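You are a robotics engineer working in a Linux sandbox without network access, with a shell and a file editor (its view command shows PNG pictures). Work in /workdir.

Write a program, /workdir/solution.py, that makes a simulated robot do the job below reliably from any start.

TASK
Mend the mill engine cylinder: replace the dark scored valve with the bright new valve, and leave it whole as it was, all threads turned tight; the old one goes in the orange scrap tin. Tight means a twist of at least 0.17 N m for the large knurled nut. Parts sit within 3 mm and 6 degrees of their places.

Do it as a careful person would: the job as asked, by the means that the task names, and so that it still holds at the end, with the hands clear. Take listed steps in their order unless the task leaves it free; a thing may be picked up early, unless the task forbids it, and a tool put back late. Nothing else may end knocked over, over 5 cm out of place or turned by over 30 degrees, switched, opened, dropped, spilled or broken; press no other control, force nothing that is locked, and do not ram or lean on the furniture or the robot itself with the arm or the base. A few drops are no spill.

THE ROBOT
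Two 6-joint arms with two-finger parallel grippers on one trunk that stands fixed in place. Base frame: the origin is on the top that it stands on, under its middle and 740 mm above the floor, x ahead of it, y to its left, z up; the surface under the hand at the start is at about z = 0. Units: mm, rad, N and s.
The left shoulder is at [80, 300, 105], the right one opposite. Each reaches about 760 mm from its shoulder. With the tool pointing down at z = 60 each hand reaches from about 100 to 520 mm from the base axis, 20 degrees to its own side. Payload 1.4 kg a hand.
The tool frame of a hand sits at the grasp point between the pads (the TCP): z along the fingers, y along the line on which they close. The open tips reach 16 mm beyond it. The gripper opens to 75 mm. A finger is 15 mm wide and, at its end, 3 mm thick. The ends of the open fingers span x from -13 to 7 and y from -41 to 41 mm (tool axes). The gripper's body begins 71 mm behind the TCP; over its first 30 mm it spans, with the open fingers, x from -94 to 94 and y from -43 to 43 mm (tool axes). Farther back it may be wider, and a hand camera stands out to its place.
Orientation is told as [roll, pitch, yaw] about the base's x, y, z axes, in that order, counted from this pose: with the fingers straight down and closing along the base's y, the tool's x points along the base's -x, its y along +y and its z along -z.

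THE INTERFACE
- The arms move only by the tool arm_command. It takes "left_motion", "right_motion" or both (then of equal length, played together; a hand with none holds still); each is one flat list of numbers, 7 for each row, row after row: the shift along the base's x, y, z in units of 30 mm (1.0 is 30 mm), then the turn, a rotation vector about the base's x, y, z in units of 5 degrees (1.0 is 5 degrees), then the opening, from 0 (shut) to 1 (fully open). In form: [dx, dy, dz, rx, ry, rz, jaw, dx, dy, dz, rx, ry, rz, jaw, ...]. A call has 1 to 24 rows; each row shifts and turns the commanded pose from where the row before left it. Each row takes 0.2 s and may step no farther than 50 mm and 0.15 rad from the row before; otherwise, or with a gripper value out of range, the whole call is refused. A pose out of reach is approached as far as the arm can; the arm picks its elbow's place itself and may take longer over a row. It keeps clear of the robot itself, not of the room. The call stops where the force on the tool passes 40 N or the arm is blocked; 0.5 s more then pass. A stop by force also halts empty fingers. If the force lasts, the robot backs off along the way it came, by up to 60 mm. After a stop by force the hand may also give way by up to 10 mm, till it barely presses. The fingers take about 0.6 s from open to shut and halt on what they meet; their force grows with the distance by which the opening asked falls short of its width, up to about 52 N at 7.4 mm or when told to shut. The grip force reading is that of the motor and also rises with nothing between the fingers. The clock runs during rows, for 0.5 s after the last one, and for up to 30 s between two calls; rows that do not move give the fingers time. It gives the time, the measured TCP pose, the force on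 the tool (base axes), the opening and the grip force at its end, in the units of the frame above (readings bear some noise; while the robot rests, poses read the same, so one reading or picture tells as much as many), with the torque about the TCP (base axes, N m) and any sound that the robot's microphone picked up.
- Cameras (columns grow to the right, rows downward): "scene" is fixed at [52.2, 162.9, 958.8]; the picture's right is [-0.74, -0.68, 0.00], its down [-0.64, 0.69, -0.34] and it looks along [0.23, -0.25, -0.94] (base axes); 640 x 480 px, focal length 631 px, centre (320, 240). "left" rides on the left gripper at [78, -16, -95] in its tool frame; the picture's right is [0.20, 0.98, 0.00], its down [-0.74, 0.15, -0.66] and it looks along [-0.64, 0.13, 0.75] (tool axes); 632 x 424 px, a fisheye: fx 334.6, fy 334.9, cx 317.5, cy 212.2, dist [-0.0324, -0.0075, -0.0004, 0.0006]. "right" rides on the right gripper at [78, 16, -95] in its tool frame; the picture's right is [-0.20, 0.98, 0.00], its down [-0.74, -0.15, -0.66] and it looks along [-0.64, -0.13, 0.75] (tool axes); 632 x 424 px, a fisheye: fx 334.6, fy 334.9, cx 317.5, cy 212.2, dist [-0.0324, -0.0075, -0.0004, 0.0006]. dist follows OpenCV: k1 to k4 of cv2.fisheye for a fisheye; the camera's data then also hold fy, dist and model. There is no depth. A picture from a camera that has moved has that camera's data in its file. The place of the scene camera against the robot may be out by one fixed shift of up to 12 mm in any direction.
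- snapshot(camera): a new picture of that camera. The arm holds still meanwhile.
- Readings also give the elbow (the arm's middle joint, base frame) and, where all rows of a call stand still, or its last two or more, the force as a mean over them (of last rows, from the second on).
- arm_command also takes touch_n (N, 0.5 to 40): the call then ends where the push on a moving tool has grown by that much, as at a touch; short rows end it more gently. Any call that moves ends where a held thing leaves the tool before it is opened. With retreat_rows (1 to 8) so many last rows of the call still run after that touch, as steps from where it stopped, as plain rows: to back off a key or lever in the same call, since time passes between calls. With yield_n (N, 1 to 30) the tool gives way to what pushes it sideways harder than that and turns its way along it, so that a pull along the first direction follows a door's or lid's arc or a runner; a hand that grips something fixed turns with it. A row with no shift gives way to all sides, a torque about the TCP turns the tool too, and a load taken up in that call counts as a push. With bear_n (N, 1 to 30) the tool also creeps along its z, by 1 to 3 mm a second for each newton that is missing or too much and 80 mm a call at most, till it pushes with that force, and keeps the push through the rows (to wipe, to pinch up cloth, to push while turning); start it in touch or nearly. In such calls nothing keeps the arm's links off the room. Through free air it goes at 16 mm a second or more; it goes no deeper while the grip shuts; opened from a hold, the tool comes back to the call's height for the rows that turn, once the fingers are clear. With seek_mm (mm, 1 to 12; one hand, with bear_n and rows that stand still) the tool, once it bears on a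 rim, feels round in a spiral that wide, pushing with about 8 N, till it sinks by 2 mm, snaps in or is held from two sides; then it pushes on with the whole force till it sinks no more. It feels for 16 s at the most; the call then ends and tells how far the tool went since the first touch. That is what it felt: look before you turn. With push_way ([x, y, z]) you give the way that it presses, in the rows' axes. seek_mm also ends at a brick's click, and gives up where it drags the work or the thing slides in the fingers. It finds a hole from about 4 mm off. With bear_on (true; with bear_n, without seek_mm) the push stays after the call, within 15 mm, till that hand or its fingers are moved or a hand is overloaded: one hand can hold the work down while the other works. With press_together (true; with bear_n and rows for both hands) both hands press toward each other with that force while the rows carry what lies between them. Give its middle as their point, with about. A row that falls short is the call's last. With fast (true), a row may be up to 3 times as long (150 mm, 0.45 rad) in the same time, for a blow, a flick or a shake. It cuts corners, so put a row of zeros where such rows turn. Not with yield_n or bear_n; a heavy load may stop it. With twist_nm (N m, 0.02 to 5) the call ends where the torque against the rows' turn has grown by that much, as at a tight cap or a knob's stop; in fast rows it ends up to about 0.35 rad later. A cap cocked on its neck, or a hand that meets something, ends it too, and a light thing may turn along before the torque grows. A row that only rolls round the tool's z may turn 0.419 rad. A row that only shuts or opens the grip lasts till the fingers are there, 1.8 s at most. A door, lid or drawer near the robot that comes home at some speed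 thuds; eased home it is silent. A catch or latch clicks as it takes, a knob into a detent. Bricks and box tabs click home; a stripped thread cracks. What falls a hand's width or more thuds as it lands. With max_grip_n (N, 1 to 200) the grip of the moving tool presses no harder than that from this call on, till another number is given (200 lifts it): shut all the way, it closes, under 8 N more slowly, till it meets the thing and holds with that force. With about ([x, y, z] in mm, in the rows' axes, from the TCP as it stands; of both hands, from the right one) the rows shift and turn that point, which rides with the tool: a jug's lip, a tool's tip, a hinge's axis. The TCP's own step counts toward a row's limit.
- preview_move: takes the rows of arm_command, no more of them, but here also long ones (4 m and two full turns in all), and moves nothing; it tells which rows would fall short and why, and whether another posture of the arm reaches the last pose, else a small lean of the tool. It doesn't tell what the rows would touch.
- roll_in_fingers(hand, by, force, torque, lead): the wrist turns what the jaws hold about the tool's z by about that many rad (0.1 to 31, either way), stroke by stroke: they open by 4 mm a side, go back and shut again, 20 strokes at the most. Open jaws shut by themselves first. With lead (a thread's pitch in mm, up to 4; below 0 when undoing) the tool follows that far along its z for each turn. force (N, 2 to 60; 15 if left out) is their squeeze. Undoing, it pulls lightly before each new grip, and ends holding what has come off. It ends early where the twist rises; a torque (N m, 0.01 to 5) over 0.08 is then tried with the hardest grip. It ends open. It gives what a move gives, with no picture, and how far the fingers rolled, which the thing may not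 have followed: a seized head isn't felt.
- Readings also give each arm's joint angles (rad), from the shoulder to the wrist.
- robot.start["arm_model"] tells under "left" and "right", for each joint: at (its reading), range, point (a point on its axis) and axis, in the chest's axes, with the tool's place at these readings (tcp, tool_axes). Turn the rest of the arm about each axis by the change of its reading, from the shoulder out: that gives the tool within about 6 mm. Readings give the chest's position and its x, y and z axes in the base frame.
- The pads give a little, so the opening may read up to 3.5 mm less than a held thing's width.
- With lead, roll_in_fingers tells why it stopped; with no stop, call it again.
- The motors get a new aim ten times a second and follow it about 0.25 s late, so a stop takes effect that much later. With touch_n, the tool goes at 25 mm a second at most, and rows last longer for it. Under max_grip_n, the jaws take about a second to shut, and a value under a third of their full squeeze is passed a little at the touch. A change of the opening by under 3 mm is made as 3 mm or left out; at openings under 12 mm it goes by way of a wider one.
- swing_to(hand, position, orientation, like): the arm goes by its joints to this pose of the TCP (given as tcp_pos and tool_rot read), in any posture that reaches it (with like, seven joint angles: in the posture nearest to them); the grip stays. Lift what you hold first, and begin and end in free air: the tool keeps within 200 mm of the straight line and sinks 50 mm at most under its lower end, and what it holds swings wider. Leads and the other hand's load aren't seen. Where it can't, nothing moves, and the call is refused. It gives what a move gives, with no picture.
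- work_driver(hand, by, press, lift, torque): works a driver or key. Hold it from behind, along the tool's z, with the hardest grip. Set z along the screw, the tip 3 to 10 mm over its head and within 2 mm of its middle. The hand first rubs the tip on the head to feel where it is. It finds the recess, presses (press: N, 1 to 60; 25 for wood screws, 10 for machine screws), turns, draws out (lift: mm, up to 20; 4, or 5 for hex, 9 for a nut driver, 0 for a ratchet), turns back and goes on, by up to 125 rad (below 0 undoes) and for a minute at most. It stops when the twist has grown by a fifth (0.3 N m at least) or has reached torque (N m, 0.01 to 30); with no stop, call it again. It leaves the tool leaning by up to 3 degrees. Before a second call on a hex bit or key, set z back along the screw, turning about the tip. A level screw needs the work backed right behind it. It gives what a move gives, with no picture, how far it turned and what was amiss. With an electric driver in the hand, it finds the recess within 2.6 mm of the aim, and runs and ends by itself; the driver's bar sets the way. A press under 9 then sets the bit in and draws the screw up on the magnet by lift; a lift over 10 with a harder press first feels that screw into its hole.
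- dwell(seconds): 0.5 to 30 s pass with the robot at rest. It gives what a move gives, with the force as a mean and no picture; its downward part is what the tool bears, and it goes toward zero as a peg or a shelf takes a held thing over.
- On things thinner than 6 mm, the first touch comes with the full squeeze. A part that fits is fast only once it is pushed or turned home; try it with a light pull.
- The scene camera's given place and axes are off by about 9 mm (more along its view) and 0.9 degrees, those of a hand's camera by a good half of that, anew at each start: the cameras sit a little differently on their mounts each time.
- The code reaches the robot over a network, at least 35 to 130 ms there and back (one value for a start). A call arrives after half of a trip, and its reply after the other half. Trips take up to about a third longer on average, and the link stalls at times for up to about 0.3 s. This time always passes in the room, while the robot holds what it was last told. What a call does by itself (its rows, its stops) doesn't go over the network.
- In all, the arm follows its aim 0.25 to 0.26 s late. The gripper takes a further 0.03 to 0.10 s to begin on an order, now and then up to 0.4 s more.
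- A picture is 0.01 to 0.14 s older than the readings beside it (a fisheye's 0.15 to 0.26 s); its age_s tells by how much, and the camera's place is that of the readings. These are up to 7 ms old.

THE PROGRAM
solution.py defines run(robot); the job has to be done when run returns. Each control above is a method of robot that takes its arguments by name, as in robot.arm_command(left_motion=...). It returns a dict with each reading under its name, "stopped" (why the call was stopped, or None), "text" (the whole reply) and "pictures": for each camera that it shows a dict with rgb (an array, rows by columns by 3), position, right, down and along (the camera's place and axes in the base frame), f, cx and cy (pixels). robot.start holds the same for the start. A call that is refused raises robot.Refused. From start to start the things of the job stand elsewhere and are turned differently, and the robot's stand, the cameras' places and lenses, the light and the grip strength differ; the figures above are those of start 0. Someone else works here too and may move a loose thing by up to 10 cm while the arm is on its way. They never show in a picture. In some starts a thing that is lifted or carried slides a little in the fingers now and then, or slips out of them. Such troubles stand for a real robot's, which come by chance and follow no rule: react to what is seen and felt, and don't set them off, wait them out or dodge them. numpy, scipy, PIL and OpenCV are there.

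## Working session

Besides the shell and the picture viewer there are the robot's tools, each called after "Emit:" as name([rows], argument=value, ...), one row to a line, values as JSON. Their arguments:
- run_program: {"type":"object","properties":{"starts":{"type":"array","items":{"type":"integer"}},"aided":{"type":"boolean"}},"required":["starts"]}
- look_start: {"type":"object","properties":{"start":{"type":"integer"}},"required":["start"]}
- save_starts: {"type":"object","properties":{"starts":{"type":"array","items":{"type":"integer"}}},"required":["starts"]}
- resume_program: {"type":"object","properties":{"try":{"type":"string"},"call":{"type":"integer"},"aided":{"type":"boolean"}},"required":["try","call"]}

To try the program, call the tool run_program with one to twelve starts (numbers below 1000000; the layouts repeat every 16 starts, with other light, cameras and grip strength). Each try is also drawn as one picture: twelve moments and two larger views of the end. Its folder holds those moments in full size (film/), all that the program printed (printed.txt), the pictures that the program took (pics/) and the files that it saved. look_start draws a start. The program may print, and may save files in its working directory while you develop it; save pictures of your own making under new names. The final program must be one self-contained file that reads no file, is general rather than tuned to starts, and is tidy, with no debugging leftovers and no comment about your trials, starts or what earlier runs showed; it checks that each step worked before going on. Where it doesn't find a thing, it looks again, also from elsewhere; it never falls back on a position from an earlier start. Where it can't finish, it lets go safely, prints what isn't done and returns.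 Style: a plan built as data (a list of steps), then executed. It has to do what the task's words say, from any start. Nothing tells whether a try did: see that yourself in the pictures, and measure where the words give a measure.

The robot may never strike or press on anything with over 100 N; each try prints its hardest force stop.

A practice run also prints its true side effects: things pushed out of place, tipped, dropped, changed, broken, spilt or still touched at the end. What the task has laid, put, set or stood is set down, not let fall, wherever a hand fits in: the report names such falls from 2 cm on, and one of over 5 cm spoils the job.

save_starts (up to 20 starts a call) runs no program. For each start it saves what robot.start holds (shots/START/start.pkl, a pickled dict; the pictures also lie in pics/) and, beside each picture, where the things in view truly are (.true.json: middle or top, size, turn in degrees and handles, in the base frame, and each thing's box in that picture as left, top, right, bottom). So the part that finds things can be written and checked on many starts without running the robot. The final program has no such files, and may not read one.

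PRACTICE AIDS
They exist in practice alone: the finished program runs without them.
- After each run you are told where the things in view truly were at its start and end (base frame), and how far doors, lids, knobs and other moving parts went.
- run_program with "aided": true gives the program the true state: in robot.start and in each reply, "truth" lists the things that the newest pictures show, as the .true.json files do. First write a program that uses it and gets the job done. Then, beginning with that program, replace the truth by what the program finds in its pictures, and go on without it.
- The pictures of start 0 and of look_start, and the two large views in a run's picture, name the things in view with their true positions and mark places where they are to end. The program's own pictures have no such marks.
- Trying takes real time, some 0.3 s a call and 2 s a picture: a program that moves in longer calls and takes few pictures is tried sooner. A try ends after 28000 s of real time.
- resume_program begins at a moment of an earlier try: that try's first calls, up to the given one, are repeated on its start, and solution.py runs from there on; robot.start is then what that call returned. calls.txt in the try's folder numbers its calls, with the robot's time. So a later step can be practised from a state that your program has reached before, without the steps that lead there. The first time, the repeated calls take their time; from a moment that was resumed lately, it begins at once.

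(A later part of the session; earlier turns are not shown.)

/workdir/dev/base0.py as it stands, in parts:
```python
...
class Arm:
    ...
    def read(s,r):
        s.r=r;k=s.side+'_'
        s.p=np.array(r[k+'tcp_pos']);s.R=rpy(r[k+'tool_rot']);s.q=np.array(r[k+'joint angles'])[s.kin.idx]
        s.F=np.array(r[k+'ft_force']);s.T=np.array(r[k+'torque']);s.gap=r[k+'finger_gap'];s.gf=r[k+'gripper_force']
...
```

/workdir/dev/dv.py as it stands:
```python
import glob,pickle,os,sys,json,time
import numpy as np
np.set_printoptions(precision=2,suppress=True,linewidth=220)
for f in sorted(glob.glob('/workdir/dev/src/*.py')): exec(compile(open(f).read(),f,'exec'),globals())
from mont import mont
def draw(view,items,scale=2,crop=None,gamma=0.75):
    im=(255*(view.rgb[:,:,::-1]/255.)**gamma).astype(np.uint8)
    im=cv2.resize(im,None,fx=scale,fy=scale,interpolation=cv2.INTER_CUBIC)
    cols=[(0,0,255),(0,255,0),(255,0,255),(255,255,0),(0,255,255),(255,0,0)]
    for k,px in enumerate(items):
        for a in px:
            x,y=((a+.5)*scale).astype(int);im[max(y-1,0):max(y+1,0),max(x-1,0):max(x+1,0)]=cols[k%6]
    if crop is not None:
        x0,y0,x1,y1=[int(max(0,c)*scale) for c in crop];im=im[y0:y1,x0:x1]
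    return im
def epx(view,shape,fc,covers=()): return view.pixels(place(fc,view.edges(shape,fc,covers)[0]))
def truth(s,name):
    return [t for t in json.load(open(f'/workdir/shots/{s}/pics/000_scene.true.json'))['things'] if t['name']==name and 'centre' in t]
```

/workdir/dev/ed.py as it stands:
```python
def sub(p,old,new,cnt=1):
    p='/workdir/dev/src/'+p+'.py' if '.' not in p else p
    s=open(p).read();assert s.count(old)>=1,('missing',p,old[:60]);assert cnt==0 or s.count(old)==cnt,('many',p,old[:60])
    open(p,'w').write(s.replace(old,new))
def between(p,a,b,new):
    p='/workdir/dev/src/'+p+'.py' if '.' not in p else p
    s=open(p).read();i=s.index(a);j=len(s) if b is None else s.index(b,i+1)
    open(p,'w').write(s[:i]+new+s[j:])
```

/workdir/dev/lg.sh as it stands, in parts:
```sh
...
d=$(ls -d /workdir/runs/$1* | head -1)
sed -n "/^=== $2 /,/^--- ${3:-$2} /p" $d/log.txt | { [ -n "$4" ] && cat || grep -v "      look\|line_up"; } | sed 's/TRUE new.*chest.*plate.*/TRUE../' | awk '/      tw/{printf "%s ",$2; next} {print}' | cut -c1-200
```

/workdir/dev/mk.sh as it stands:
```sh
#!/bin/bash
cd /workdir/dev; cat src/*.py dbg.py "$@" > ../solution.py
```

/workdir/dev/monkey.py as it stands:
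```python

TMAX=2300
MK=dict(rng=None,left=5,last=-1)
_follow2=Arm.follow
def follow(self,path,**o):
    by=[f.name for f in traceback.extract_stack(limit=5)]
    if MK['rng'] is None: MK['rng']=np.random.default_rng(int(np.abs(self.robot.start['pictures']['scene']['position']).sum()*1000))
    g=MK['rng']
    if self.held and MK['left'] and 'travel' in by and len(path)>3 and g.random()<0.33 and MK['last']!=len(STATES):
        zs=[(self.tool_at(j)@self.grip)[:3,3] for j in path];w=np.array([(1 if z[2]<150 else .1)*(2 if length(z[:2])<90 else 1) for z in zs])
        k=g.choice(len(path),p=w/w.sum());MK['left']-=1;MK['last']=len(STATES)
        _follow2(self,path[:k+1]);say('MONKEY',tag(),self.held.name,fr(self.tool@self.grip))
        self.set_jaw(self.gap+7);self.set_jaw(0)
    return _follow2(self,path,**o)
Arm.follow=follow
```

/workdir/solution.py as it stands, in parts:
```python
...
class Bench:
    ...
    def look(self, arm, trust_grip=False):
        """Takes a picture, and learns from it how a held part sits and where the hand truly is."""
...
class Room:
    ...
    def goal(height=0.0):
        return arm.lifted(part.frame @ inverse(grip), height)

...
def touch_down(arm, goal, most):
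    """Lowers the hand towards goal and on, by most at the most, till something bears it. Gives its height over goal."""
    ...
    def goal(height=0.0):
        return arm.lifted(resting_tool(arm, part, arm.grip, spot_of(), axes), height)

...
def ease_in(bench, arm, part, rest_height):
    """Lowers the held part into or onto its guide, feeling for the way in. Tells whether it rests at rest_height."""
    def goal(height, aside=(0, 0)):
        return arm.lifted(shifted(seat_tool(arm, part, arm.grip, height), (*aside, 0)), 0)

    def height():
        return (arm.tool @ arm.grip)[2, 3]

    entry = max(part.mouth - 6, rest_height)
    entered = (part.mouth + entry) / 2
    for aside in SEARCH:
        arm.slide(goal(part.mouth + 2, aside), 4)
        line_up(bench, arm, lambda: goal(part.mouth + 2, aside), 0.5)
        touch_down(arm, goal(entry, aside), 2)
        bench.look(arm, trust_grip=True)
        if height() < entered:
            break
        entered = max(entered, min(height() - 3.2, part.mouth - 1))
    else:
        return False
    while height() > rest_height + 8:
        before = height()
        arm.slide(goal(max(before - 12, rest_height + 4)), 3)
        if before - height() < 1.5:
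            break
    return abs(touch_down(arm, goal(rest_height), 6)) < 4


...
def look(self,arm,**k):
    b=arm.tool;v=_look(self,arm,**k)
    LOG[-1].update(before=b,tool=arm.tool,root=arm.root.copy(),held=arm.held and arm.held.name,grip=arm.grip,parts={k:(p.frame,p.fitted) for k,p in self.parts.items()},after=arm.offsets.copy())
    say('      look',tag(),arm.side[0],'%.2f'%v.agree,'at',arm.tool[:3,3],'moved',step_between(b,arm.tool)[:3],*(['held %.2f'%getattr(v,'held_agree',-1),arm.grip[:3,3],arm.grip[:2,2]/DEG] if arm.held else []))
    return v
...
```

```bash
cd /workdir/dev; python - <<'E'
exec(open('ed.py').read())
sub('90_job','''    return abs(touch_down(arm, goal(rest_height), 6)) < 4
''','''    if abs(touch_down(arm, goal(rest_height), 6)) > 3:
        bench.look(arm)
    return abs(height() - rest_height) < 4
''')
E
./mk.sh monkey.py; python -c "
import ast;ast.parse(open('/workdir/solution.py').read())"
```

```text
(no output)
```

Emit:
run_program(starts=[96,97,98,99,101,103,105,106,107,109,110,111], aided=true)

```text
start 96: the program ran to its end; ended at 1245 s after 929 calls; force stops 0; side effects: none; picture: runs/023_start96/film.png
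truly, at the start (base frame, mm): bright new valve middle [236.0, -209.0, 21.0], turned 66.0 degrees; blue valve chest middle [240.0, 25.0, 92.0], turned -90.0 degrees; bright chest plate middle [240.0, 25.0, 107.0], turned -90.0 degrees; large knurled nut middle [240.0, 54.0, 118.0], turned -90.0 degrees; large knurled nut middle [240.0, -4.0, 118.0], turned -90.0 degrees; orange scrap tin top [315.0, -175.0, 16.0], turned -90.0 degrees; orange scrap tin middle [315.0, -175.0, 23.0], turned -90.0 degrees; yellow duster middle [279.0, 506.0, 13.0], its own corners [[166.0, 430.0, 1.0], [383.0, 436.0, 1.0], [379.0, 591.0, 1.0], [178.0, 590.0, 1.0]], 40% lying open; valve leaflet middle [565.0, 66.0, 133.0], turned -85.0 degrees; valve repair board middle [295.0, 25.0, 6.0], turned -90.0 degrees; blue mill cylinder middle [240.0, 25.0, 68.0], turned -90.0 degrees
truly, at the end (base frame, mm): blue valve chest middle [240.0, 26.0, 92.0], turned -90.0 degrees; bright chest plate middle [240.0, 25.0, 107.0], turned -90.0 degrees; large knurled nut middle [240.0, 54.0, 118.0], turned -123.0 degrees; large knurled nut middle [240.0, -4.0, 118.0], turned -107.0 degrees; dark scored valve middle [341.0, -219.0, 28.0], turned 96.0 degrees; orange scrap tin top [316.0, -176.0, 16.0], turned -90.0 degrees; orange scrap tin middle [316.0, -176.0, 23.0], turned -90.0 degrees; yellow duster middle [279.0, 506.0, 13.0], its own corners [[166.0, 430.0, 1.0], [383.0, 436.0, 1.0], [379.0, 591.0, 1.0], [178.0, 590.0, 1.0]], 40% lying open; blue mill cylinder middle [240.0, 25.0, 68.0], turned -90.0 degrees; valve repair board middle [295.0, 25.0, 6.0], turned -90.0 degrees
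scrap: the old valve slipped out of the fingers
put_back: the new valve slipped out of the fingers
put_back: the plate slipped out of the fingers
put_back: the left hand has no free way
put_back: the left hand has no free way
put_back: the left hand is held up
check_scrap: neither hand can get at the old valve
The cylinder is mended.

start 97: the program ran to its end; ended at 902 s after 706 calls; force stops 0; side effects: none; picture: runs/023_start97/film.png
truly, at the start (base frame, mm): bright new valve middle [191.0, -72.0, 21.0], turned -36.0 degrees; blue valve chest middle [240.0, 125.0, 92.0], turned -90.0 degrees; bright chest plate middle [240.0, 125.0, 107.0], turned -90.0 degrees; large knurled nut middle [240.0, 154.0, 118.0], turned -90.0 degrees; large knurled nut middle [240.0, 96.0, 118.0], turned -90.0 degrees; orange scrap tin top [315.0, -75.0, 16.0], turned -90.0 degrees; valve repair board middle [295.0, 125.0, 6.0], turned -90.0 degrees; valve leaflet middle [556.0, 118.0, 133.0], turned -88.0 degrees; blue mill cylinder middle [240.0, 125.0, 68.0], turned -90.0 degrees; orange scrap tin middle [315.0, -75.0, 23.0], turned -90.0 degrees; yellow duster middle [279.0, 606.0, 13.0], its own corners [[166.0, 530.0, 1.0], [383.0, 536.0, 1.0], [379.0, 691.0, 1.0], [178.0, 690.0, 1.0]], 40% lying open
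truly, at the end (base frame, mm): blue valve chest middle [240.0, 126.0, 92.0], turned -90.0 degrees; bright chest plate middle [240.0, 126.0, 107.0], turned -90.0 degrees; large knurled nut middle [240.0, 154.0, 118.0], turned -129.0 degrees; large knurled nut middle [240.0, 96.0, 118.0], turned -135.0 degrees; dark scored valve middle [317.0, -76.0, 25.0], turned -56.0 degrees; orange scrap tin top [315.0, -75.0, 16.0], turned -90.0 degrees; blue mill cylinder middle [240.0, 125.0, 68.0], turned -90.0 degrees; orange scrap tin middle [315.0, -75.0, 23.0], turned -90.0 degrees; valve repair board middle [295.0, 125.0, 6.0], turned -90.0 degrees
take_off: the rear nut slipped out of the fingers
take_off: the plate slipped out of the fingers
The cylinder is mended.

start 98: the program ran to its end; ended at 987 s after 798 calls; force stops 0; side effects: none; picture: runs/023_start98/film.png
truly, at the start (base frame, mm): bright new valve middle [234.0, -60.0, 21.0], turned -56.0 degrees; blue valve chest middle [290.0, 75.0, 92.0], turned -90.0 degrees; bright chest plate middle [290.0, 75.0, 107.0], turned -90.0 degrees; large knurled nut middle [290.0, 104.0, 118.0], turned -90.0 degrees; large knurled nut middle [290.0, 46.0, 118.0], turned -90.0 degrees; orange scrap tin top [365.0, -125.0, 16.0], turned -90.0 degrees; orange scrap tin middle [365.0, -125.0, 23.0], turned -90.0 degrees; valve repair board middle [345.0, 75.0, 6.0], turned -90.0 degrees; blue mill cylinder middle [290.0, 75.0, 68.0], turned -90.0 degrees; yellow duster middle [329.0, 556.0, 13.0], its own corners [[216.0, 480.0, 1.0], [433.0, 486.0, 1.0], [429.0, 641.0, 1.0], [228.0, 640.0, 1.0]], 40% lying open; valve leaflet middle [609.0, 77.0, 133.0], turned -90.0 degrees
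truly, at the end (base frame, mm): blue valve chest middle [290.0, 76.0, 92.0], turned -90.0 degrees; bright chest plate middle [290.0, 75.0, 107.0], turned -90.0 degrees; large knurled nut middle [290.0, 104.0, 118.0], turned -105.0 degrees; large knurled nut middle [290.0, 46.0, 118.0], turned -108.0 degrees; dark scored valve middle [365.0, -128.0, 25.0], turned -144.0 degrees; orange scrap tin top [365.0, -125.0, 16.0], turned -90.0 degrees; blue mill cylinder middle [290.0, 75.0, 68.0], turned -90.0 degrees; orange scrap tin middle [365.0, -125.0, 23.0], turned -90.0 degrees; yellow duster middle [329.0, 556.0, 13.0], its own corners [[216.0, 480.0, 1.0], [433.0, 486.0, 1.0], [429.0, 641.0, 1.0], [228.0, 640.0, 1.0]], 40% lying open; valve repair board middle [345.0, 75.0, 6.0], turned -90.0 degrees
take_off: the chest slipped out of the fingers
scrap: the old valve slipped out of the fingers
put_back: the plate slipped out of the fingers
screw_on: the rear nut slipped out of the fingers
The cylinder is mended.

start 99: the program ran to its end; ended at 1054 s after 892 calls; force stops 0; side effects: none; picture: runs/023_start99/film.png
truly, at the start (base frame, mm): bright new valve middle [204.0, 56.0, 9.0], turned -177.0 degrees; blue valve chest middle [290.0, 75.0, 92.0], turned -90.0 degrees; bright chest plate middle [290.0, 75.0, 107.0], turned -90.0 degrees; large knurled nut middle [290.0, 104.0, 118.0], turned -90.0 degrees; large knurled nut middle [290.0, 46.0, 118.0], turned -90.0 degrees; orange scrap tin top [365.0, -125.0, 16.0], turned -90.0 degrees; orange scrap tin middle [365.0, -125.0, 23.0], turned -90.0 degrees; valve repair board middle [345.0, 75.0, 6.0], turned -90.0 degrees; blue mill cylinder middle [290.0, 75.0, 68.0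], turned -90.0 degrees; yellow duster middle [329.0, 556.0, 13.0], its own corners [[216.0, 480.0, 1.0], [433.0, 486.0, 1.0], [429.0, 641.0, 1.0], [228.0, 640.0, 1.0]], 40% lying open; valve leaflet middle [619.0, 103.0, 133.0], turned -89.0 degrees
truly, at the end (base frame, mm): blue valve chest middle [290.0, 75.0, 92.0], turned -90.0 degrees; bright chest plate middle [290.0, 75.0, 107.0], turned -90.0 degrees; large knurled nut middle [290.0, 104.0, 118.0], turned -84.0 degrees; large knurled nut middle [290.0, 46.0, 118.0], turned -84.0 degrees; dark scored valve middle [369.0, -128.0, 25.0], turned -52.0 degrees; orange scrap tin top [365.0, -125.0, 16.0], turned -90.0 degrees; orange scrap tin middle [365.0, -125.0, 23.0], turned -90.0 degrees; blue mill cylinder middle [290.0, 75.0, 68.0], turned -90.0 degrees; yellow duster middle [329.0, 556.0, 13.0], its own corners [[216.0, 480.0, 1.0], [433.0, 486.0, 1.0], [429.0, 641.0, 1.0], [228.0, 640.0, 1.0]], 40% lying open; valve repair board middle [345.0, 75.0, 6.0], turned -90.0 degrees
take_off: the front nut slipped out of the fingers
take_off: the chest slipped out of the fingers
put_back: the chest slipped out of the fingers
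put_back: the chest slipped out of the fingers
screw_on: the front nut slipped out of the fingers
The cylinder is mended.

start 101: the program ran to its end; ended at 1071 s after 878 calls; force stops 0; side effects: none; picture: runs/023_start101/film.png
truly, at the start (base frame, mm): bright new valve middle [197.0, -118.0, 11.0], turned 110.0 degrees; blue valve chest middle [290.0, 75.0, 92.0], turned -90.0 degrees; bright chest plate middle [290.0, 75.0, 107.0], turned -90.0 degrees; large knurled nut middle [290.0, 104.0, 118.0], turned -90.0 degrees; large knurled nut middle [290.0, 46.0, 118.0], turned -90.0 degrees; orange scrap tin top [365.0, -125.0, 16.0], turned -90.0 degrees; orange scrap tin middle [365.0, -125.0, 23.0], turned -90.0 degrees; valve repair board middle [345.0, 75.0, 6.0], turned -90.0 degrees; blue mill cylinder middle [290.0, 75.0, 68.0], turned -90.0 degrees; yellow duster middle [329.0, 556.0, 13.0], its own corners [[216.0, 480.0, 1.0], [433.0, 486.0, 1.0], [429.0, 641.0, 1.0], [228.0, 640.0, 1.0]], 40% lying open; valve leaflet middle [613.0, 42.0, 133.0], turned -94.0 degrees
truly, at the end (base frame, mm): blue valve chest middle [290.0, 75.0, 92.0], turned -90.0 degrees; bright chest plate middle [290.0, 75.0, 107.0], turned -90.0 degrees; large knurled nut middle [290.0, 104.0, 118.0], turned -128.0 degrees; large knurled nut middle [290.0, 46.0, 118.0], turned -107.0 degrees; dark scored valve middle [366.0, -129.0, 25.0], turned -53.0 degrees; orange scrap tin top [365.0, -125.0, 16.0], turned -90.0 degrees; blue mill cylinder middle [290.0, 75.0, 68.0], turned -90.0 degrees; orange scrap tin middle [365.0, -125.0, 23.0], turned -90.0 degrees; valve repair board middle [345.0, 75.0, 6.0], turned -90.0 degrees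; yellow duster middle [329.0, 556.0, 13.0], its own corners [[216.0, 480.0, 1.0], [433.0, 486.0, 1.0], [429.0, 641.0, 1.0], [228.0, 640.0, 1.0]], 40% lying open
take_off: the rear nut slipped out of the fingers
put_back: the new valve slipped out of the fingers
put_back: the chest slipped out of the fingers
put_back: the chest slipped out of the fingers
put_back: the plate slipped out of the fingers
The cylinder is mended.

start 103: the program ran to its end; ended at 1347 s after 989 calls; force stops 0; side effects: none; picture: runs/023_start103/film.png
truly, at the start (base frame, mm): bright new valve middle [181.0, -44.0, 9.0], turned 11.0 degrees; blue valve chest middle [290.0, 75.0, 92.0], turned -90.0 degrees; bright chest plate middle [290.0, 75.0, 107.0], turned -90.0 degrees; large knurled nut middle [290.0, 104.0, 118.0], turned -90.0 degrees; large knurled nut middle [290.0, 46.0, 118.0], turned -90.0 degrees; orange scrap tin top [365.0, -125.0, 16.0], turned -90.0 degrees; orange scrap tin middle [365.0, -125.0, 23.0], turned -90.0 degrees; valve repair board middle [345.0, 75.0, 6.0], turned -90.0 degrees; blue mill cylinder middle [290.0, 75.0, 68.0], turned -90.0 degrees; yellow duster middle [329.0, 556.0, 13.0], its own corners [[216.0, 480.0, 1.0], [433.0, 486.0, 1.0], [429.0, 641.0, 1.0], [228.0, 640.0, 1.0]], 40% lying open; valve leaflet middle [615.0, 51.0, 133.0], turned -86.0 degrees
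truly, at the end (base frame, mm): blue valve chest middle [290.0, 75.0, 92.0], turned -90.0 degrees; bright chest plate middle [290.0, 75.0, 107.0], turned -90.0 degrees; large knurled nut middle [290.0, 104.0, 118.0], turned -109.0 degrees; large knurled nut middle [290.0, 46.0, 118.0], turned -106.0 degrees; dark scored valve middle [386.0, -160.0, 25.0], turned 122.0 degrees; orange scrap tin top [366.0, -125.0, 16.0], turned -90.0 degrees; blue mill cylinder middle [290.0, 75.0, 68.0], turned -90.0 degrees; orange scrap tin middle [366.0, -125.0, 23.0], turned -90.0 degrees; valve repair board middle [345.0, 75.0, 6.0], turned -90.0 degrees
take_off: the plate slipped out of the fingers
take_off: the chest slipped out of the fingers
scrap: the old valve slipped out of the fingers
put_back: the new valve slipped out of the fingers
put_back: the new valve is not where it should be
put_back: the chest slipped out of the fingers
The cylinder is mended.

start 105: the program ran to its end; ended at 1305 s after 1019 calls; force stops 0; side effects: none; picture: runs/023_start105/film.png
truly, at the start (base frame, mm): bright new valve middle [208.0, -19.0, 15.0], turned -138.0 degrees; blue valve chest middle [290.0, 75.0, 92.0], turned -90.0 degrees; bright chest plate middle [290.0, 75.0, 107.0], turned -90.0 degrees; large knurled nut middle [290.0, 104.0, 118.0], turned -90.0 degrees; large knurled nut middle [290.0, 46.0, 118.0], turned -90.0 degrees; orange scrap tin top [357.0, -78.0, 16.0], turned 170.0 degrees; orange scrap tin middle [357.0, -78.0, 23.0], turned 170.0 degrees; valve repair board middle [345.0, 75.0, 6.0], turned -90.0 degrees; blue mill cylinder middle [290.0, 75.0, 68.0], turned -90.0 degrees; yellow duster middle [329.0, 556.0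, 13.0], its own corners [[216.0, 480.0, 1.0], [433.0, 486.0, 1.0], [429.0, 641.0, 1.0], [228.0, 640.0, 1.0]], 40% lying open; valve leaflet middle [617.0, 80.0, 133.0], turned -91.0 degrees
truly, at the end (base frame, mm): blue valve chest middle [290.0, 75.0, 92.0], turned -90.0 degrees; bright chest plate middle [290.0, 75.0, 107.0], turned -90.0 degrees; large knurled nut middle [290.0, 104.0, 118.0], turned -110.0 degrees; dark scored valve middle [366.0, -81.0, 25.0], turned -144.0 degrees; orange scrap tin top [361.0, -75.0, 16.0], turned 168.0 degrees; blue mill cylinder middle [290.0, 75.0, 68.0], turned -90.0 degrees; orange scrap tin middle [361.0, -75.0, 23.0], turned 168.0 degrees; valve repair board middle [345.0, 75.0, 6.0], turned -90.0 degrees; yellow duster middle [329.0, 556.0, 13.0], its own corners [[216.0, 480.0, 1.0], [433.0, 486.0, 1.0], [429.0, 641.0, 1.0], [228.0, 640.0, 1.0]], 40% lying open
take_off: the chest slipped out of the fingers
scrap: the old valve slipped out of the fingers
put_back: the new valve slipped out of the fingers
put_back: something lies where the new valve was to go
put_back: the chest slipped out of the fingers
put_back: the plate slipped out of the fingers
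The cylinder is mended.

start 106: the program ran to its end; ended at 884 s after 468 calls; force stops 0; side effects: none; picture: runs/023_start106/film.png
truly, at the start (base frame, mm): bright new valve middle [243.0, 16.0, 21.0], turned 50.0 degrees; blue valve chest middle [290.0, 125.0, 92.0], turned -90.0 degrees; bright chest plate middle [290.0, 125.0, 107.0], turned -90.0 degrees; large knurled nut middle [290.0, 154.0, 118.0], turned -90.0 degrees; large knurled nut middle [290.0, 96.0, 118.0], turned -90.0 degrees; orange scrap tin top [365.0, -75.0, 16.0], turned -90.0 degrees; valve repair board middle [345.0, 125.0, 6.0], turned -90.0 degrees; blue mill cylinder middle [290.0, 125.0, 68.0], turned -90.0 degrees; valve leaflet middle [611.0, 170.0, 133.0], turned -95.0 degrees; orange scrap tin middle [365.0, -75.0, 23.0], turned -90.0 degrees; yellow duster middle [329.0, 606.0, 13.0], its own corners [[216.0, 530.0, 1.0], [433.0, 536.0, 1.0], [429.0, 691.0, 1.0], [228.0, 690.0, 1.0]], 40% lying open
truly, at the end (base frame, mm): bright new valve middle [243.0, 16.0, 21.0], turned 50.0 degrees; blue valve chest middle [290.0, 125.0, 92.0], turned -90.0 degrees; bright chest plate middle [290.0, 125.0, 107.0], turned -90.0 degrees; large knurled nut middle [111.0, 305.0, 13.0], turned -138.0 degrees; large knurled nut middle [290.0, 96.0, 118.0], turned -90.0 degrees; orange scrap tin top [365.0, -75.0, 16.0], turned -90.0 degrees; blue mill cylinder middle [290.0, 125.0, 68.0], turned -90.0 degrees; valve repair board middle [345.0, 125.0, 6.0], turned -90.0 degrees; orange scrap tin middle [365.0, -75.0, 23.0], turned -90.0 degrees
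take_off: the rear nut slipped out of the fingers
take_off: the rear nut is nowhere to be seen
take_off: the rear nut is nowhere to be seen
take_off: the rear nut is nowhere to be seen
take_off: the rear nut is nowhere to be seen
take_off: the rear nut is nowhere to be seen
take_off: the rear nut is nowhere to be seen
take_off: the rear nut is nowhere to be seen
Not done: take off the rear nut; take off the front nut; take off the plate; take off the chest; lay the old valve in the tin; seat the new valve; put the chest back; put the plate back; screw the rear nut on tight; screw the front nut on tight; see that the old valve is in the tin

start 107: the program ran to its end; ended at 1232 s after 865 calls; force stops 0; side effects: none; picture: runs/023_start107/film.png
truly, at the start (base frame, mm): bright new valve middle [130.0, -130.0, 21.0], turned -99.0 degrees; blue valve chest middle [190.0, 25.0, 92.0], turned -90.0 degrees; bright chest plate middle [190.0, 25.0, 107.0], turned -90.0 degrees; large knurled nut middle [190.0, 54.0, 118.0], turned -90.0 degrees; large knurled nut middle [190.0, -4.0, 118.0], turned -90.0 degrees; orange scrap tin top [265.0, -175.0, 16.0], turned -90.0 degrees; orange scrap tin middle [265.0, -175.0, 23.0], turned -90.0 degrees; valve leaflet middle [512.0, 64.0, 133.0], turned -87.0 degrees; yellow duster middle [229.0, 506.0, 13.0], its own corners [[116.0, 430.0, 1.0], [333.0, 436.0, 1.0], [329.0, 591.0, 1.0], [128.0, 590.0, 1.0]], 40% lying open; valve repair board middle [245.0, 25.0, 6.0], turned -90.0 degrees; blue mill cylinder middle [190.0, 25.0, 68.0], turned -90.0 degrees
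truly, at the end (base frame, mm): blue valve chest middle [190.0, 25.0, 92.0], turned -90.0 degrees; bright chest plate middle [190.0, 25.0, 107.0], turned -90.0 degrees; large knurled nut middle [190.0, 54.0, 118.0], turned -90.0 degrees; dark scored valve middle [272.0, -182.0, 25.0], turned -66.0 degrees; orange scrap tin top [265.0, -175.0, 16.0], turned -90.0 degrees; orange scrap tin middle [265.0, -175.0, 23.0], turned -90.0 degrees; yellow duster middle [229.0, 506.0, 13.0], its own corners [[116.0, 430.0, 1.0], [333.0, 436.0, 1.0], [329.0, 591.0, 1.0], [128.0, 590.0, 1.0]], 40% lying open; blue mill cylinder middle [190.0, 25.0, 68.0], turned -90.0 degrees
take_off: the rear nut slipped out of the fingers
take_off: the front nut slipped out of the fingers
scrap: the old valve slipped out of the fingers
put_back: the new valve slipped out of the fingers
put_back: the new valve slipped out of the fingers
put_back: the chest slipped out of the fingers
The cylinder is mended.

start 109: the program ran to its end; ended at 1451 s after 777 calls; force stops 0; side effects: none; picture: runs/023_start109/film.png
truly, at the start (base frame, mm): bright new valve middle [293.0, -31.0, 21.0], turned 78.0 degrees; blue valve chest middle [290.0, 75.0, 92.0], turned -90.0 degrees; bright chest plate middle [290.0, 75.0, 107.0], turned -90.0 degrees; large knurled nut middle [290.0, 104.0, 118.0], turned -90.0 degrees; large knurled nut middle [290.0, 46.0, 118.0], turned -90.0 degrees; orange scrap tin top [365.0, -125.0, 16.0], turned -90.0 degrees; orange scrap tin middle [365.0, -125.0, 23.0], turned -90.0 degrees; valve repair board middle [345.0, 75.0, 6.0], turned -90.0 degrees; blue mill cylinder middle [290.0, 75.0, 68.0], turned -90.0 degrees; yellow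 duster middle [329.0, 556.0, 13.0], its own corners [[216.0, 480.0, 1.0], [433.0, 486.0, 1.0], [429.0, 641.0, 1.0], [228.0, 640.0, 1.0]], 40% lying open; valve leaflet middle [621.0, 96.0, 133.0], turned -91.0 degrees
truly, at the end (base frame, mm): bright new valve middle [290.0, 75.0, 91.0], turned 90.0 degrees; blue valve chest middle [290.0, 75.0, 92.0], turned -90.0 degrees; bright chest plate middle [381.0, 49.0, 17.0], turned -85.0 degrees; large knurled nut middle [248.0, 196.0, 19.0], turned -123.0 degrees; large knurled nut middle [310.0, 196.0, 19.0], turned -147.0 degrees; blue mill cylinder middle [290.0, 75.0, 68.0], turned -90.0 degrees; orange scrap tin middle [365.0, -125.0, 23.0], turned -90.0 degrees; valve repair board middle [345.0, 75.0, 6.0], turned -90.0 degrees; yellow duster middle [329.0, 556.0, 13.0], its own corners [[216.0, 480.0, 1.0], [433.0, 486.0, 1.0], [429.0, 641.0, 1.0], [228.0, 640.0, 1.0]], 40% lying open
take_off: the front nut slipped out of the fingers
take_off: the plate slipped out of the fingers
take_off: the chest slipped out of the fingers
put_back: the plate is nowhere to be seen
put_back: neither hand can get at the plate
put_back: neither hand can get at the plate
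put_back: the left hand has no free way
put_back: the plate is nowhere to be seen
put_back: neither hand can get at the plate
put_back: neither hand can get at the plate
put_back: neither hand can get at the plate
Not done: put the plate back; screw the rear nut on tight; screw the front nut on tight; see that the old valve is in the tin

start 110: the program ran to its end; ended at 983 s after 800 calls; force stops 0; side effects: none; picture: runs/023_start110/film.png
truly, at the start (base frame, mm): bright new valve middle [228.0, -97.0, 21.0], turned 62.0 degrees; blue valve chest middle [290.0, 125.0, 92.0], turned -90.0 degrees; bright chest plate middle [290.0, 125.0, 107.0], turned -90.0 degrees; large knurled nut middle [290.0, 154.0, 118.0], turned -90.0 degrees; large knurled nut middle [290.0, 96.0, 118.0], turned -90.0 degrees; orange scrap tin top [356.0, -26.0, 16.0], turned -3.0 degrees; valve repair board middle [345.0, 125.0, 6.0], turned -90.0 degrees; blue mill cylinder middle [290.0, 125.0, 68.0], turned -90.0 degrees; valve leaflet middle [610.0, 139.0, 133.0], turned -88.0 degrees; orange scrap tin middle [356.0, -26.0, 23.0], turned -3.0 degrees; yellow duster middle [329.0, 606.0, 13.0], its own corners [[216.0, 530.0, 1.0], [433.0, 536.0, 1.0], [429.0, 691.0, 1.0], [228.0, 690.0, 1.0]], 40% lying open
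truly, at the end (base frame, mm): blue valve chest middle [290.0, 125.0, 92.0], turned -90.0 degrees; bright chest plate middle [290.0, 126.0, 107.0], turned -90.0 degrees; large knurled nut middle [290.0, 154.0, 118.0], turned -107.0 degrees; large knurled nut middle [290.0, 96.0, 118.0], turned -116.0 degrees; dark scored valve middle [360.0, -29.0, 25.0], turned -45.0 degrees; orange scrap tin top [356.0, -26.0, 16.0], turned -3.0 degrees; blue mill cylinder middle [290.0, 125.0, 68.0], turned -90.0 degrees; valve repair board middle [345.0, 125.0, 6.0], turned -90.0 degrees
take_off: the plate slipped out of the fingers
put_back: the left hand is held up
put_back: the plate slipped out of the fingers
The cylinder is mended.

start 111: the program ran to its end; ended at 2302 s after 1400 calls; force stops 0; side effects: lv chest is still touched; picture: runs/023_start111/film.png
truly, at the start (base frame, mm): bright new valve middle [129.0, 16.0, 9.0], turned -61.0 degrees; blue valve chest middle [240.0, 175.0, 92.0], turned -90.0 degrees; bright chest plate middle [240.0, 175.0, 107.0], turned -90.0 degrees; large knurled nut middle [240.0, 204.0, 118.0], turned -90.0 degrees; large knurled nut middle [240.0, 146.0, 118.0], turned -90.0 degrees; orange scrap tin top [315.0, -25.0, 16.0], turned -90.0 degrees; valve leaflet middle [554.0, 300.0, 133.0], turned -88.0 degrees; valve repair board middle [295.0, 175.0, 6.0], turned -90.0 degrees; blue mill cylinder middle [240.0, 175.0, 68.0], turned -90.0 degrees; orange scrap tin middle [315.0, -25.0, 23.0], turned -90.0 degrees; yellow duster middle [279.0, 656.0, 13.0], its own corners [[166.0, 580.0, 1.0], [383.0, 586.0, 1.0], [379.0, 741.0, 1.0], [178.0, 740.0, 1.0]], 40% lying open
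truly, at the end (base frame, mm): bright new valve middle [240.0, 176.0, 91.0], turned -90.0 degrees; blue valve chest middle [205.0, 362.0, 98.0], turned -125.0 degrees; bright chest plate middle [353.0, 299.0, 17.0], turned -33.0 degrees; large knurled nut middle [197.0, 59.0, 19.0], turned 172.0 degrees; large knurled nut middle [260.0, 289.0, 19.0], turned -146.0 degrees; dark scored valve middle [319.0, -29.0, 25.0], turned -50.0 degrees; orange scrap tin top [315.0, -25.0, 16.0], turned -90.0 degrees; blue mill cylinder middle [240.0, 175.0, 68.0], turned -90.0 degrees; valve repair board middle [295.0, 175.0, 6.0], turned -90.0 degrees; yellow duster middle [279.0, 656.0, 13.0], its own corners [[166.0, 580.0, 1.0], [383.0, 586.0, 1.0], [379.0, 741.0, 1.0], [178.0, 740.0, 1.0]], 40% lying open; valve leaflet middle [554.0, 300.0, 133.0], turned -88.0 degrees; orange scrap tin middle [315.0, -25.0, 23.0], turned -90.0 degrees
take_off: the rear nut slipped out of the fingers
take_off: the front nut slipped out of the fingers
take_off: the plate slipped out of the fingers
put_back: the chest slipped out of the fingers
put_back: the chest is not where it should be
put_back: the chest cannot be got into the hand
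put_back: the chest is nowhere to be seen
put_back: the chest cannot be got into the hand
put_back: the chest cannot be got into the hand
```

```bash
cd /workdir/dev; f(){ grep -E "MONKEY|PRINT|^  inspect|^=== |^  relay|^  grasp|^  shove|work_out|^  put_down|!#" ../runs/$1/log.txt | sed 's/TRUE new.*chest.*plate.*/TRUE../' | cut -c1-165; }; f 023_start109 | awk '/=== 4/{f=1} f' | awk '/=== 6/{s=1} /=== 9/{s=0} !s' | head -50
```

```text
=== 4 take_off plate #186 t=257 real 441
  grasp #203 t=277 plate l p[  3.3  -0.3 154.3] z[ 0.3 -0.1] yaw-0 F[-2.  2. -4.] Tz0.00 gap49.7/50 TRUE plate[3,0,140]/0/1
MONKEY #204 t=279 plate [-31.1  47.2 138.2]/14.9/4.1
  put_down #206 t=282 RAISED the plate slipped out of the fingers
PRINT #206 t=282 take_off: the plate slipped out of the fingers
    work_out_pose #210 t=289 1 [-38.   23.7  36. ]/-1.2/16.0 0.80 sup 26
  inspect #210 t=289 plate [-31.2  47.2  31.3] None [-31.2  47.2 138.1]/14.9/4.1 TRUE plate[-38,79,17]/-2/180
    work_out_pose #216 t=303 2 [-37.2  78.8  17.2]/-1.9/0.5 0.61 sup 74
  inspect #216 t=303 plate [-36.2  72.4  17. ] left [-37.2  78.8  17. ]/-1.9/0.0 TRUE plate[-38,79,17]/-2/180
=== 5 take_off chest #216 t=303 real 497
  grasp #244 t=330 chest l p[  2.7   1.  152.4] z[ 0.2 -0.1] yaw0 F[-0.  2. -4.] Tz0.01 gap49.9/51 TRUE chest[2,1,144]/0/0
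MONKEY #245 t=335 chest [ -27.7 -130.6   54.3]/45.3/0.3
  put_down #247 t=337 RAISED the chest slipped out of the fingers
PRINT #247 t=337 take_off: the chest slipped out of the fingers
    work_out_pose #253 t=347 2 [ -31.2 -132.3    9.5]/44.6/0.4 0.80 sup 197
  inspect #253 t=347 chest [ -29.  -131.1   10. ] left [ -31.2 -132.3   10. ]/44.6/0.0 TRUE chest[-32,-132,10]/44/0
=== 9 put_back plate #366 t=493 real 758
  relay #366 t=493 False plate TRUE plate[-37,79,17]/-2/180
  shove #377 t=510 plate TRUE plate[-8,85,17]/3/180
    work_out_pose #382 t=519 2 [-8.1 85.9 16.3]/2.7/1.4 0.68 sup 76
  inspect #382 t=519 plate [ 1.4 89.1 17. ] left [-8.1 85.9 17. ]/2.7/0.0 TRUE plate[-8,85,17]/3/180
  relay #382 t=519 False plate TRUE plate[-8,85,17]/3/180
  shove #394 t=537 plate TRUE plate[26,91,17]/5/180
  inspect #402 t=552 plate [30.5 96.2 17. ] None [30.5 96.2 17. ]/2.7/0.0 TRUE plate[26,91,17]/5/180
  inspect #406 t=561 plate [200.7 -96.    5. ] None [30.5 96.2 17. ]/2.7/0.0 TRUE plate[26,91,17]/5/180
    work_out_pose #410 t=568 2 [ 43.1 -20.8   9.4]/0.0/19.1 0.34 sup 2
  inspect #410 t=568 plate [ 44.5 -29.1  31.3] None [30.5 96.2 17. ]/2.7/0.0 TRUE plate[26,91,17]/5/180
  inspect #412 t=573 plate [240.4   0.4  17. ] None [30.5 96.2 17. ]/2.7/0.0 TRUE plate[26,91,17]/5/180
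  inspect #433 t=608 plate [21.7 74.8 17. ] None [30.5 96.2 17. ]/2.7/0.0 TRUE plate[26,91,17]/5/180
    work_out_pose #438 t=624 2 [-199.2 -235.1   19.8]/91.2/36.3 0.22 sup -17
  inspect #438 t=624 plate [-164.  -231.2    5. ] None [30.5 96.2 17. ]/2.7/0.0 TRUE plate[26,91,17]/5/180
  inspect #454 t=654 plate [  88.6 -276.2    5. ] None [30.5 96.2 17. ]/2.7/0.0 TRUE plate[26,91,17]/5/180
PRINT #471 t=683 put_back: the plate is nowhere to be seen
  inspect #478 t=700 plate [30.5 96.2 17. ] None [30.5 96.2 17. ]/2.7/0.0 TRUE plate[26,91,17]/5/180
  inspect #482 t=709 plate [200.7 -98.2   5. ] None [30.5 96.2 17. ]/2.7/0.0 TRUE plate[26,91,17]/5/180
    work_out_pose #486 t=716 2 [  6.  -27.8  20.2]/0.4/6.8 0.68 sup 40
  inspect #486 t=716 plate [ 42.3 -28.7  31.3] left [  6.  -27.8  20.2]/0.6/0.0 TRUE plate[26,91,17]/5/180
  relay #486 t=716 False plate TRUE plate[26,91,17]/5/180
  shove #486 t=716 RAISED neither hand can get at the plate
PRINT #486 t=716 put_back: neither hand can get at the plate
    work_out_pose #490 t=728 2 [  3.4 -29.8  29.6]/-0.1/4.3 0.57 sup 43
  inspect #490 t=728 plate [  6.  -27.8  31.3] left [  3.4 -29.8  31.3]/-0.1/0.0 TRUE plate[26,91,17]/5/180
  relay #490 t=728 False plate TRUE plate[26,91,17]/5/180
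  shove #499 t=748 plate TRUE plate[26,91,17]/5/180
  inspect #500 t=751 plate [ 31.7  -1.5 107. ] None [31.7 -1.5 31.3]/-0.1/0.0 TRUE plate[26,91,17]/5/180
  inspect #504 t=760 plate [200.6 -98.1   5. ] None [31.7 -1.5 31.3]/-0.1/0.0 TRUE plate[26,91,17]/5/180
    work_out_pose #508 t=768 2 [  5.2 -28.   20.4]/0.6/7.1 0.64 sup 40
  inspect #508 t=768 plate [ 42.6 -28.9  31.3] left [  5.2 -28.   20.4]/0.6/7.1 TRUE plate[26,91,17]/5/180
  relay #508 t=768 False plate TRUE plate[26,91,17]/5/180
  shove #508 t=768 RAISED neither hand can get at the plate
```

```bash
cd /workdir/dev; f(){ grep -E "MONKEY|PRINT|^  inspect|^=== |^  relay|^  grasp|^  shove|work_out|^  put_down|!#" ../runs/$1/log.txt | sed 's/TRUE new.*chest.*plate.*/TRUE../' | cut -c1-165; }; f 023_start111 | awk '/=== 8/{f=1} f' | head -50
```

```text
=== 8 put_back chest #326 t=438 real 663
  grasp #338 t=450 chest l p[  1.5 124.   65.2] z[-0.3 -0.9] yaw58 F[-0.  0. -6.] Tz-0.01 gap49.8/50 TRUE chest[2,124,57]/58/1
MONKEY #339 t=452 chest [ 12.5  66.7 133.7]/30.9/3.3
PRINT #341 t=455 put_back: the chest slipped out of the fingers
    work_out_pose #347 t=465 2 [ 0.4 74.2 29.5]/0.1/20.7 0.82 sup 183
  inspect #347 t=465 chest [ 9.9 63.4 22. ] left [ 0.4 74.2 29.5]/0.1/20.7 TRUE chest[0,74,30]/0/21
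  grasp #366 t=485 RAISED the chest is not where it should be
PRINT #366 t=485 put_back: the chest is not where it should be
    work_out_pose #377 t=505 2 [-0.2 94.7 35.3]/-179.8/90.0 0.82 sup 166
  inspect #377 t=505 chest [ 0.2 73.6 22. ] left [-0.2 94.7 37. ]/0.2/90.0 TRUE chest[-1,94,37]/0/90
  grasp #390 t=526 chest l p[ 1.7 94.1 81. ] z[ 0. -1.] yaw0 F[ 0.  1. -5.] Tz0.01 gap19.2/50 TRUE chest[1,93,73]/0/91
  put_down #399 t=546 l p[-208.9   -8.    91.7] z[-0.3  0.4] yaw-156 F[ 0. -0. -1.] Tz-0.03 gap33.2/0 TRUE..
  relay #399 t=546 True chest TRUE chest[-208,-10,37]/-155/90
    work_out_pose #404 t=556 2 [-208.    -9.6   38.2]/-154.9/89.7 0.81 sup 179
  inspect #404 t=556 chest [-209.7   -9.5   22. ] left [-208.    -9.6   37. ]/25.1/90.0 TRUE chest[-208,-10,37]/-155/90
  grasp #415 t=576 chest l p[-207.3  -12.    86.1] z[ 0.2 -0.3] yaw25 F[-0.  0. -4.] Tz-0.04 gap19.2/50 TRUE chest[-206,-12,77]/-155/89
  put_down #422 t=591 l p[-209.    -0.6   93.8] z[-0.5  0.5] yaw-156 F[ 1. -0. -2.] Tz0.02 gap33.2/0 TRUE..
  relay #422 t=591 True chest TRUE chest[-209,-1,37]/24/90
    work_out_pose #431 t=610 2 [-208.7   -0.4   37.4]/-155.7/89.9 0.87 sup 182
  inspect #431 t=610 chest [-209.1   -0.6   22. ] left [-208.7   -0.4   37. ]/24.3/90.0 TRUE chest[-209,-1,37]/24/90
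  grasp #444 t=630 chest l p[-208.5   -1.8   85.3] z[ 0.3 -0.4] yaw24 F[-0.  0. -5.] Tz0.05 gap19.2/50 TRUE chest[-207,-2,76]/24/91
  put_down #452 t=646 l p[-209.8   -0.3   93.7] z[-0.3  0.5] yaw-156 F[-0. -0. -0.] Tz0.00 gap33.2/0 TRUE..
  relay #452 t=646 True chest TRUE chest[-209,-1,37]/-157/90
    work_out_pose #461 t=664 2 [-209.2   -0.4   36.8]/-156.8/90.0 0.89 sup 186
  inspect #461 t=664 chest [-210.    -0.7   22. ] left [-209.2   -0.4   37. ]/23.2/90.0 TRUE chest[-209,-1,37]/-157/90
  grasp #472 t=684 chest l p[-208.6   -1.7   84.6] z[ 0.5 -1. ] yaw24 F[-0.  0. -5.] Tz-0.03 gap19.2/50 TRUE chest[-207,-2,77]/-157/89
  put_down #480 t=700 l p[-208.5    0.6   91.9] z[-0.1  0.6] yaw-157 F[0. 1. 0.] Tz0.01 gap33.2/0 TRUE..
  relay #480 t=700 True chest TRUE chest[-209,0,37]/24/90
  inspect #489 t=719 chest [-210.2   -0.2   22. ] None [-210.2   -0.2   37. ]/-157.1/90.0 TRUE chest[-209,0,37]/24/90
    work_out_pose #516 t=766 1 [-209.6   -0.2   36.3]/-156.5/90.1 0.91 sup 104
  inspect #516 t=766 chest [-228.4   11.6   22. ] left [-209.6   -0.2   37. ]/23.5/90.0 TRUE chest[-209,0,37]/24/90
  grasp #531 t=785 chest l p[-208.2   -1.3   86.5] z[ 0.6 -0.9] yaw24 F[-0. -1. -4.] Tz-0.01 gap19.2/50 TRUE chest[-207,-2,77]/24/91
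  put_down #538 t=800 l p[-207.4   -2.4   93.9] z[-0.5  0. ] yaw-157 F[-0.  0. -0.] Tz-0.05 gap33.2/0 TRUE..
  relay #538 t=800 True chest TRUE chest[-208,-2,37]/-156/90
  inspect #547 t=818 chest [-209.2   -2.    22. ] None [-209.2   -2.    37. ]/-156.8/90.0 TRUE chest[-208,-2,37]/-156/90
    work_out_pose #570 t=860 2 [-211.6   -2.5   37.7]/-155.8/89.9 0.81 sup 177
  inspect #570 t=860 chest [-227.9    9.1   22. ] left [-211.6   -2.5   37. ]/24.2/90.0 TRUE chest[-208,-2,37]/-156/90
  grasp #584 t=882 chest l p[-202.9   -1.9   86.3] z[ 1.  -0.8] yaw23 F[ 0. -0. -4.] Tz0.01 gap19.2/50 TRUE chest[-205,-4,77]/-156/89
  put_down #592 t=898 l p[-207.6   -3.5   92. ] z[-0.1 -0.3] yaw-157 F[-0. -0. -2.] Tz0.01 gap33.2/0 TRUE..
  relay #592 t=898 True chest TRUE chest[-208,-2,37]/24/90
    work_out_pose #601 t=918 2 [-211.2   -2.5   38.4]/-155.9/90.0 0.78 sup 167
  inspect #601 t=918 chest [-208.5   -2.6   22. ] left [-211.2   -2.5   37. ]/24.1/90.0 TRUE chest[-208,-2,37]/24/90
  grasp #616 t=941 chest l p[-206.2   -4.3   87. ] z[ 0.3 -0.3] yaw24 F[-1.  0. -6.] Tz-0.01 gap19.2/50 TRUE chest[-207,-5,78]/24/91
  put_down #624 t=957 l p[-209.8   -4.    93.6] z[-1.   0.1] yaw-157 F[-0. -1. -1.] Tz0.04 gap33.2/0 TRUE..
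  relay #624 t=957 True chest TRUE chest[-210,-3,37]/-157/90
  inspect #633 t=976 chest [-211.3   -3.7   22. ] None [-211.3   -3.7   37. ]/-157.0/90.0 TRUE chest[-210,-3,37]/-157/90
    work_out_pose #660 t=1023 1 [-209.9   -2.8   35.8]/-157.0/90.2 0.91 sup 101
  inspect #660 t=1023 chest [-229.5    8.1   22. ] left [-209.9   -2.8   37. ]/-157.0/90.0 TRUE chest[-210,-3,37]/-157/90
  grasp #672 t=1039 chest l p[-206.7   -4.6   84.8] z[ 0.5 -0.8] yaw23 F[-2. -0. -4.] Tz0.02 gap19.2/50 TRUE chest[-208,-6,77]/-156/89
  put_down #679 t=1053 l p[-211.3   -3.3   94.9] z[-0.8 -0.2] yaw-156 F[ 0. -1. -2.] Tz0.01 gap33.2/0 TRUE..
```

```bash
cd /workdir/dev; sed -n '/^  inspect #347/,/^PRINT #366/p' ../runs/023_start111/log.txt | cut -c1-150; grep -E "look #(39[5-9]|40[0-2]) " ../runs/023_start109/log.txt | cut -c1-80; python lv.py 023_start109 397,400,402,380 1 - nomarks
```

```text
  inspect #347 t=465 chest [ 9.9 63.4 22. ] left [ 0.4 74.2 29.5]/0.1/20.7 TRUE chest[0,74,30]/0/21
      look #350 t=472 l 0.55 at [ 0.6 78.4 86.6] moved [-0.   2.  -0.3]
    watch #350 t=472 chest [ 0.5 73.9 29.4]/0.2/20.6 TRUE chest[0,74,30]/0/21
      look #352 t=474 l 0.53 at [ 1.6 77.6 62.6] moved [1.5 0.1 1.2]
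    watch #352 t=474 chest [ 0.8 74.  29.6]/0.1/20.6 TRUE chest[0,74,30]/0/21
    line_up #352 t=474 miss [-0.9  0.4 -1.2 -0.   0.1  0.7]
      look #354 t=476 l 0.48 at [ 1.6 77.8 56.7] moved [-1.1 -1.3 -0.3]
    watch #354 t=476 chest [ 0.2 73.6 29.5]/0.5/20.9 TRUE chest[0,74,30]/0/21
      look #366 t=485 l 0.57 at [-0.6 82.2 38.8] moved [-1.6  2.5 -0.8]
    watch #366 t=485 RAISED the chest is not where it should be
    line_up #366 t=485 RAISED the chest is not where it should be
  grasp #366 t=485 RAISED the chest is not where it should be
  insert #366 t=485 RAISED the chest is not where it should be
PRINT #366 t=485 put_back: the chest is not where it should be
      look #398 t=545 l 0.75 at [32.4 94.8 83.1] moved [ 0.2 -0.3  0.1]
      look #400 t=550 l 0.67 at [27.3 79.  84.8] moved [ 1.3 -0.5 -0.1]
      look #402 t=552 l 0.68 at [ 48.8  44.  100.8] moved [-1.2  1.4  0.1]
```

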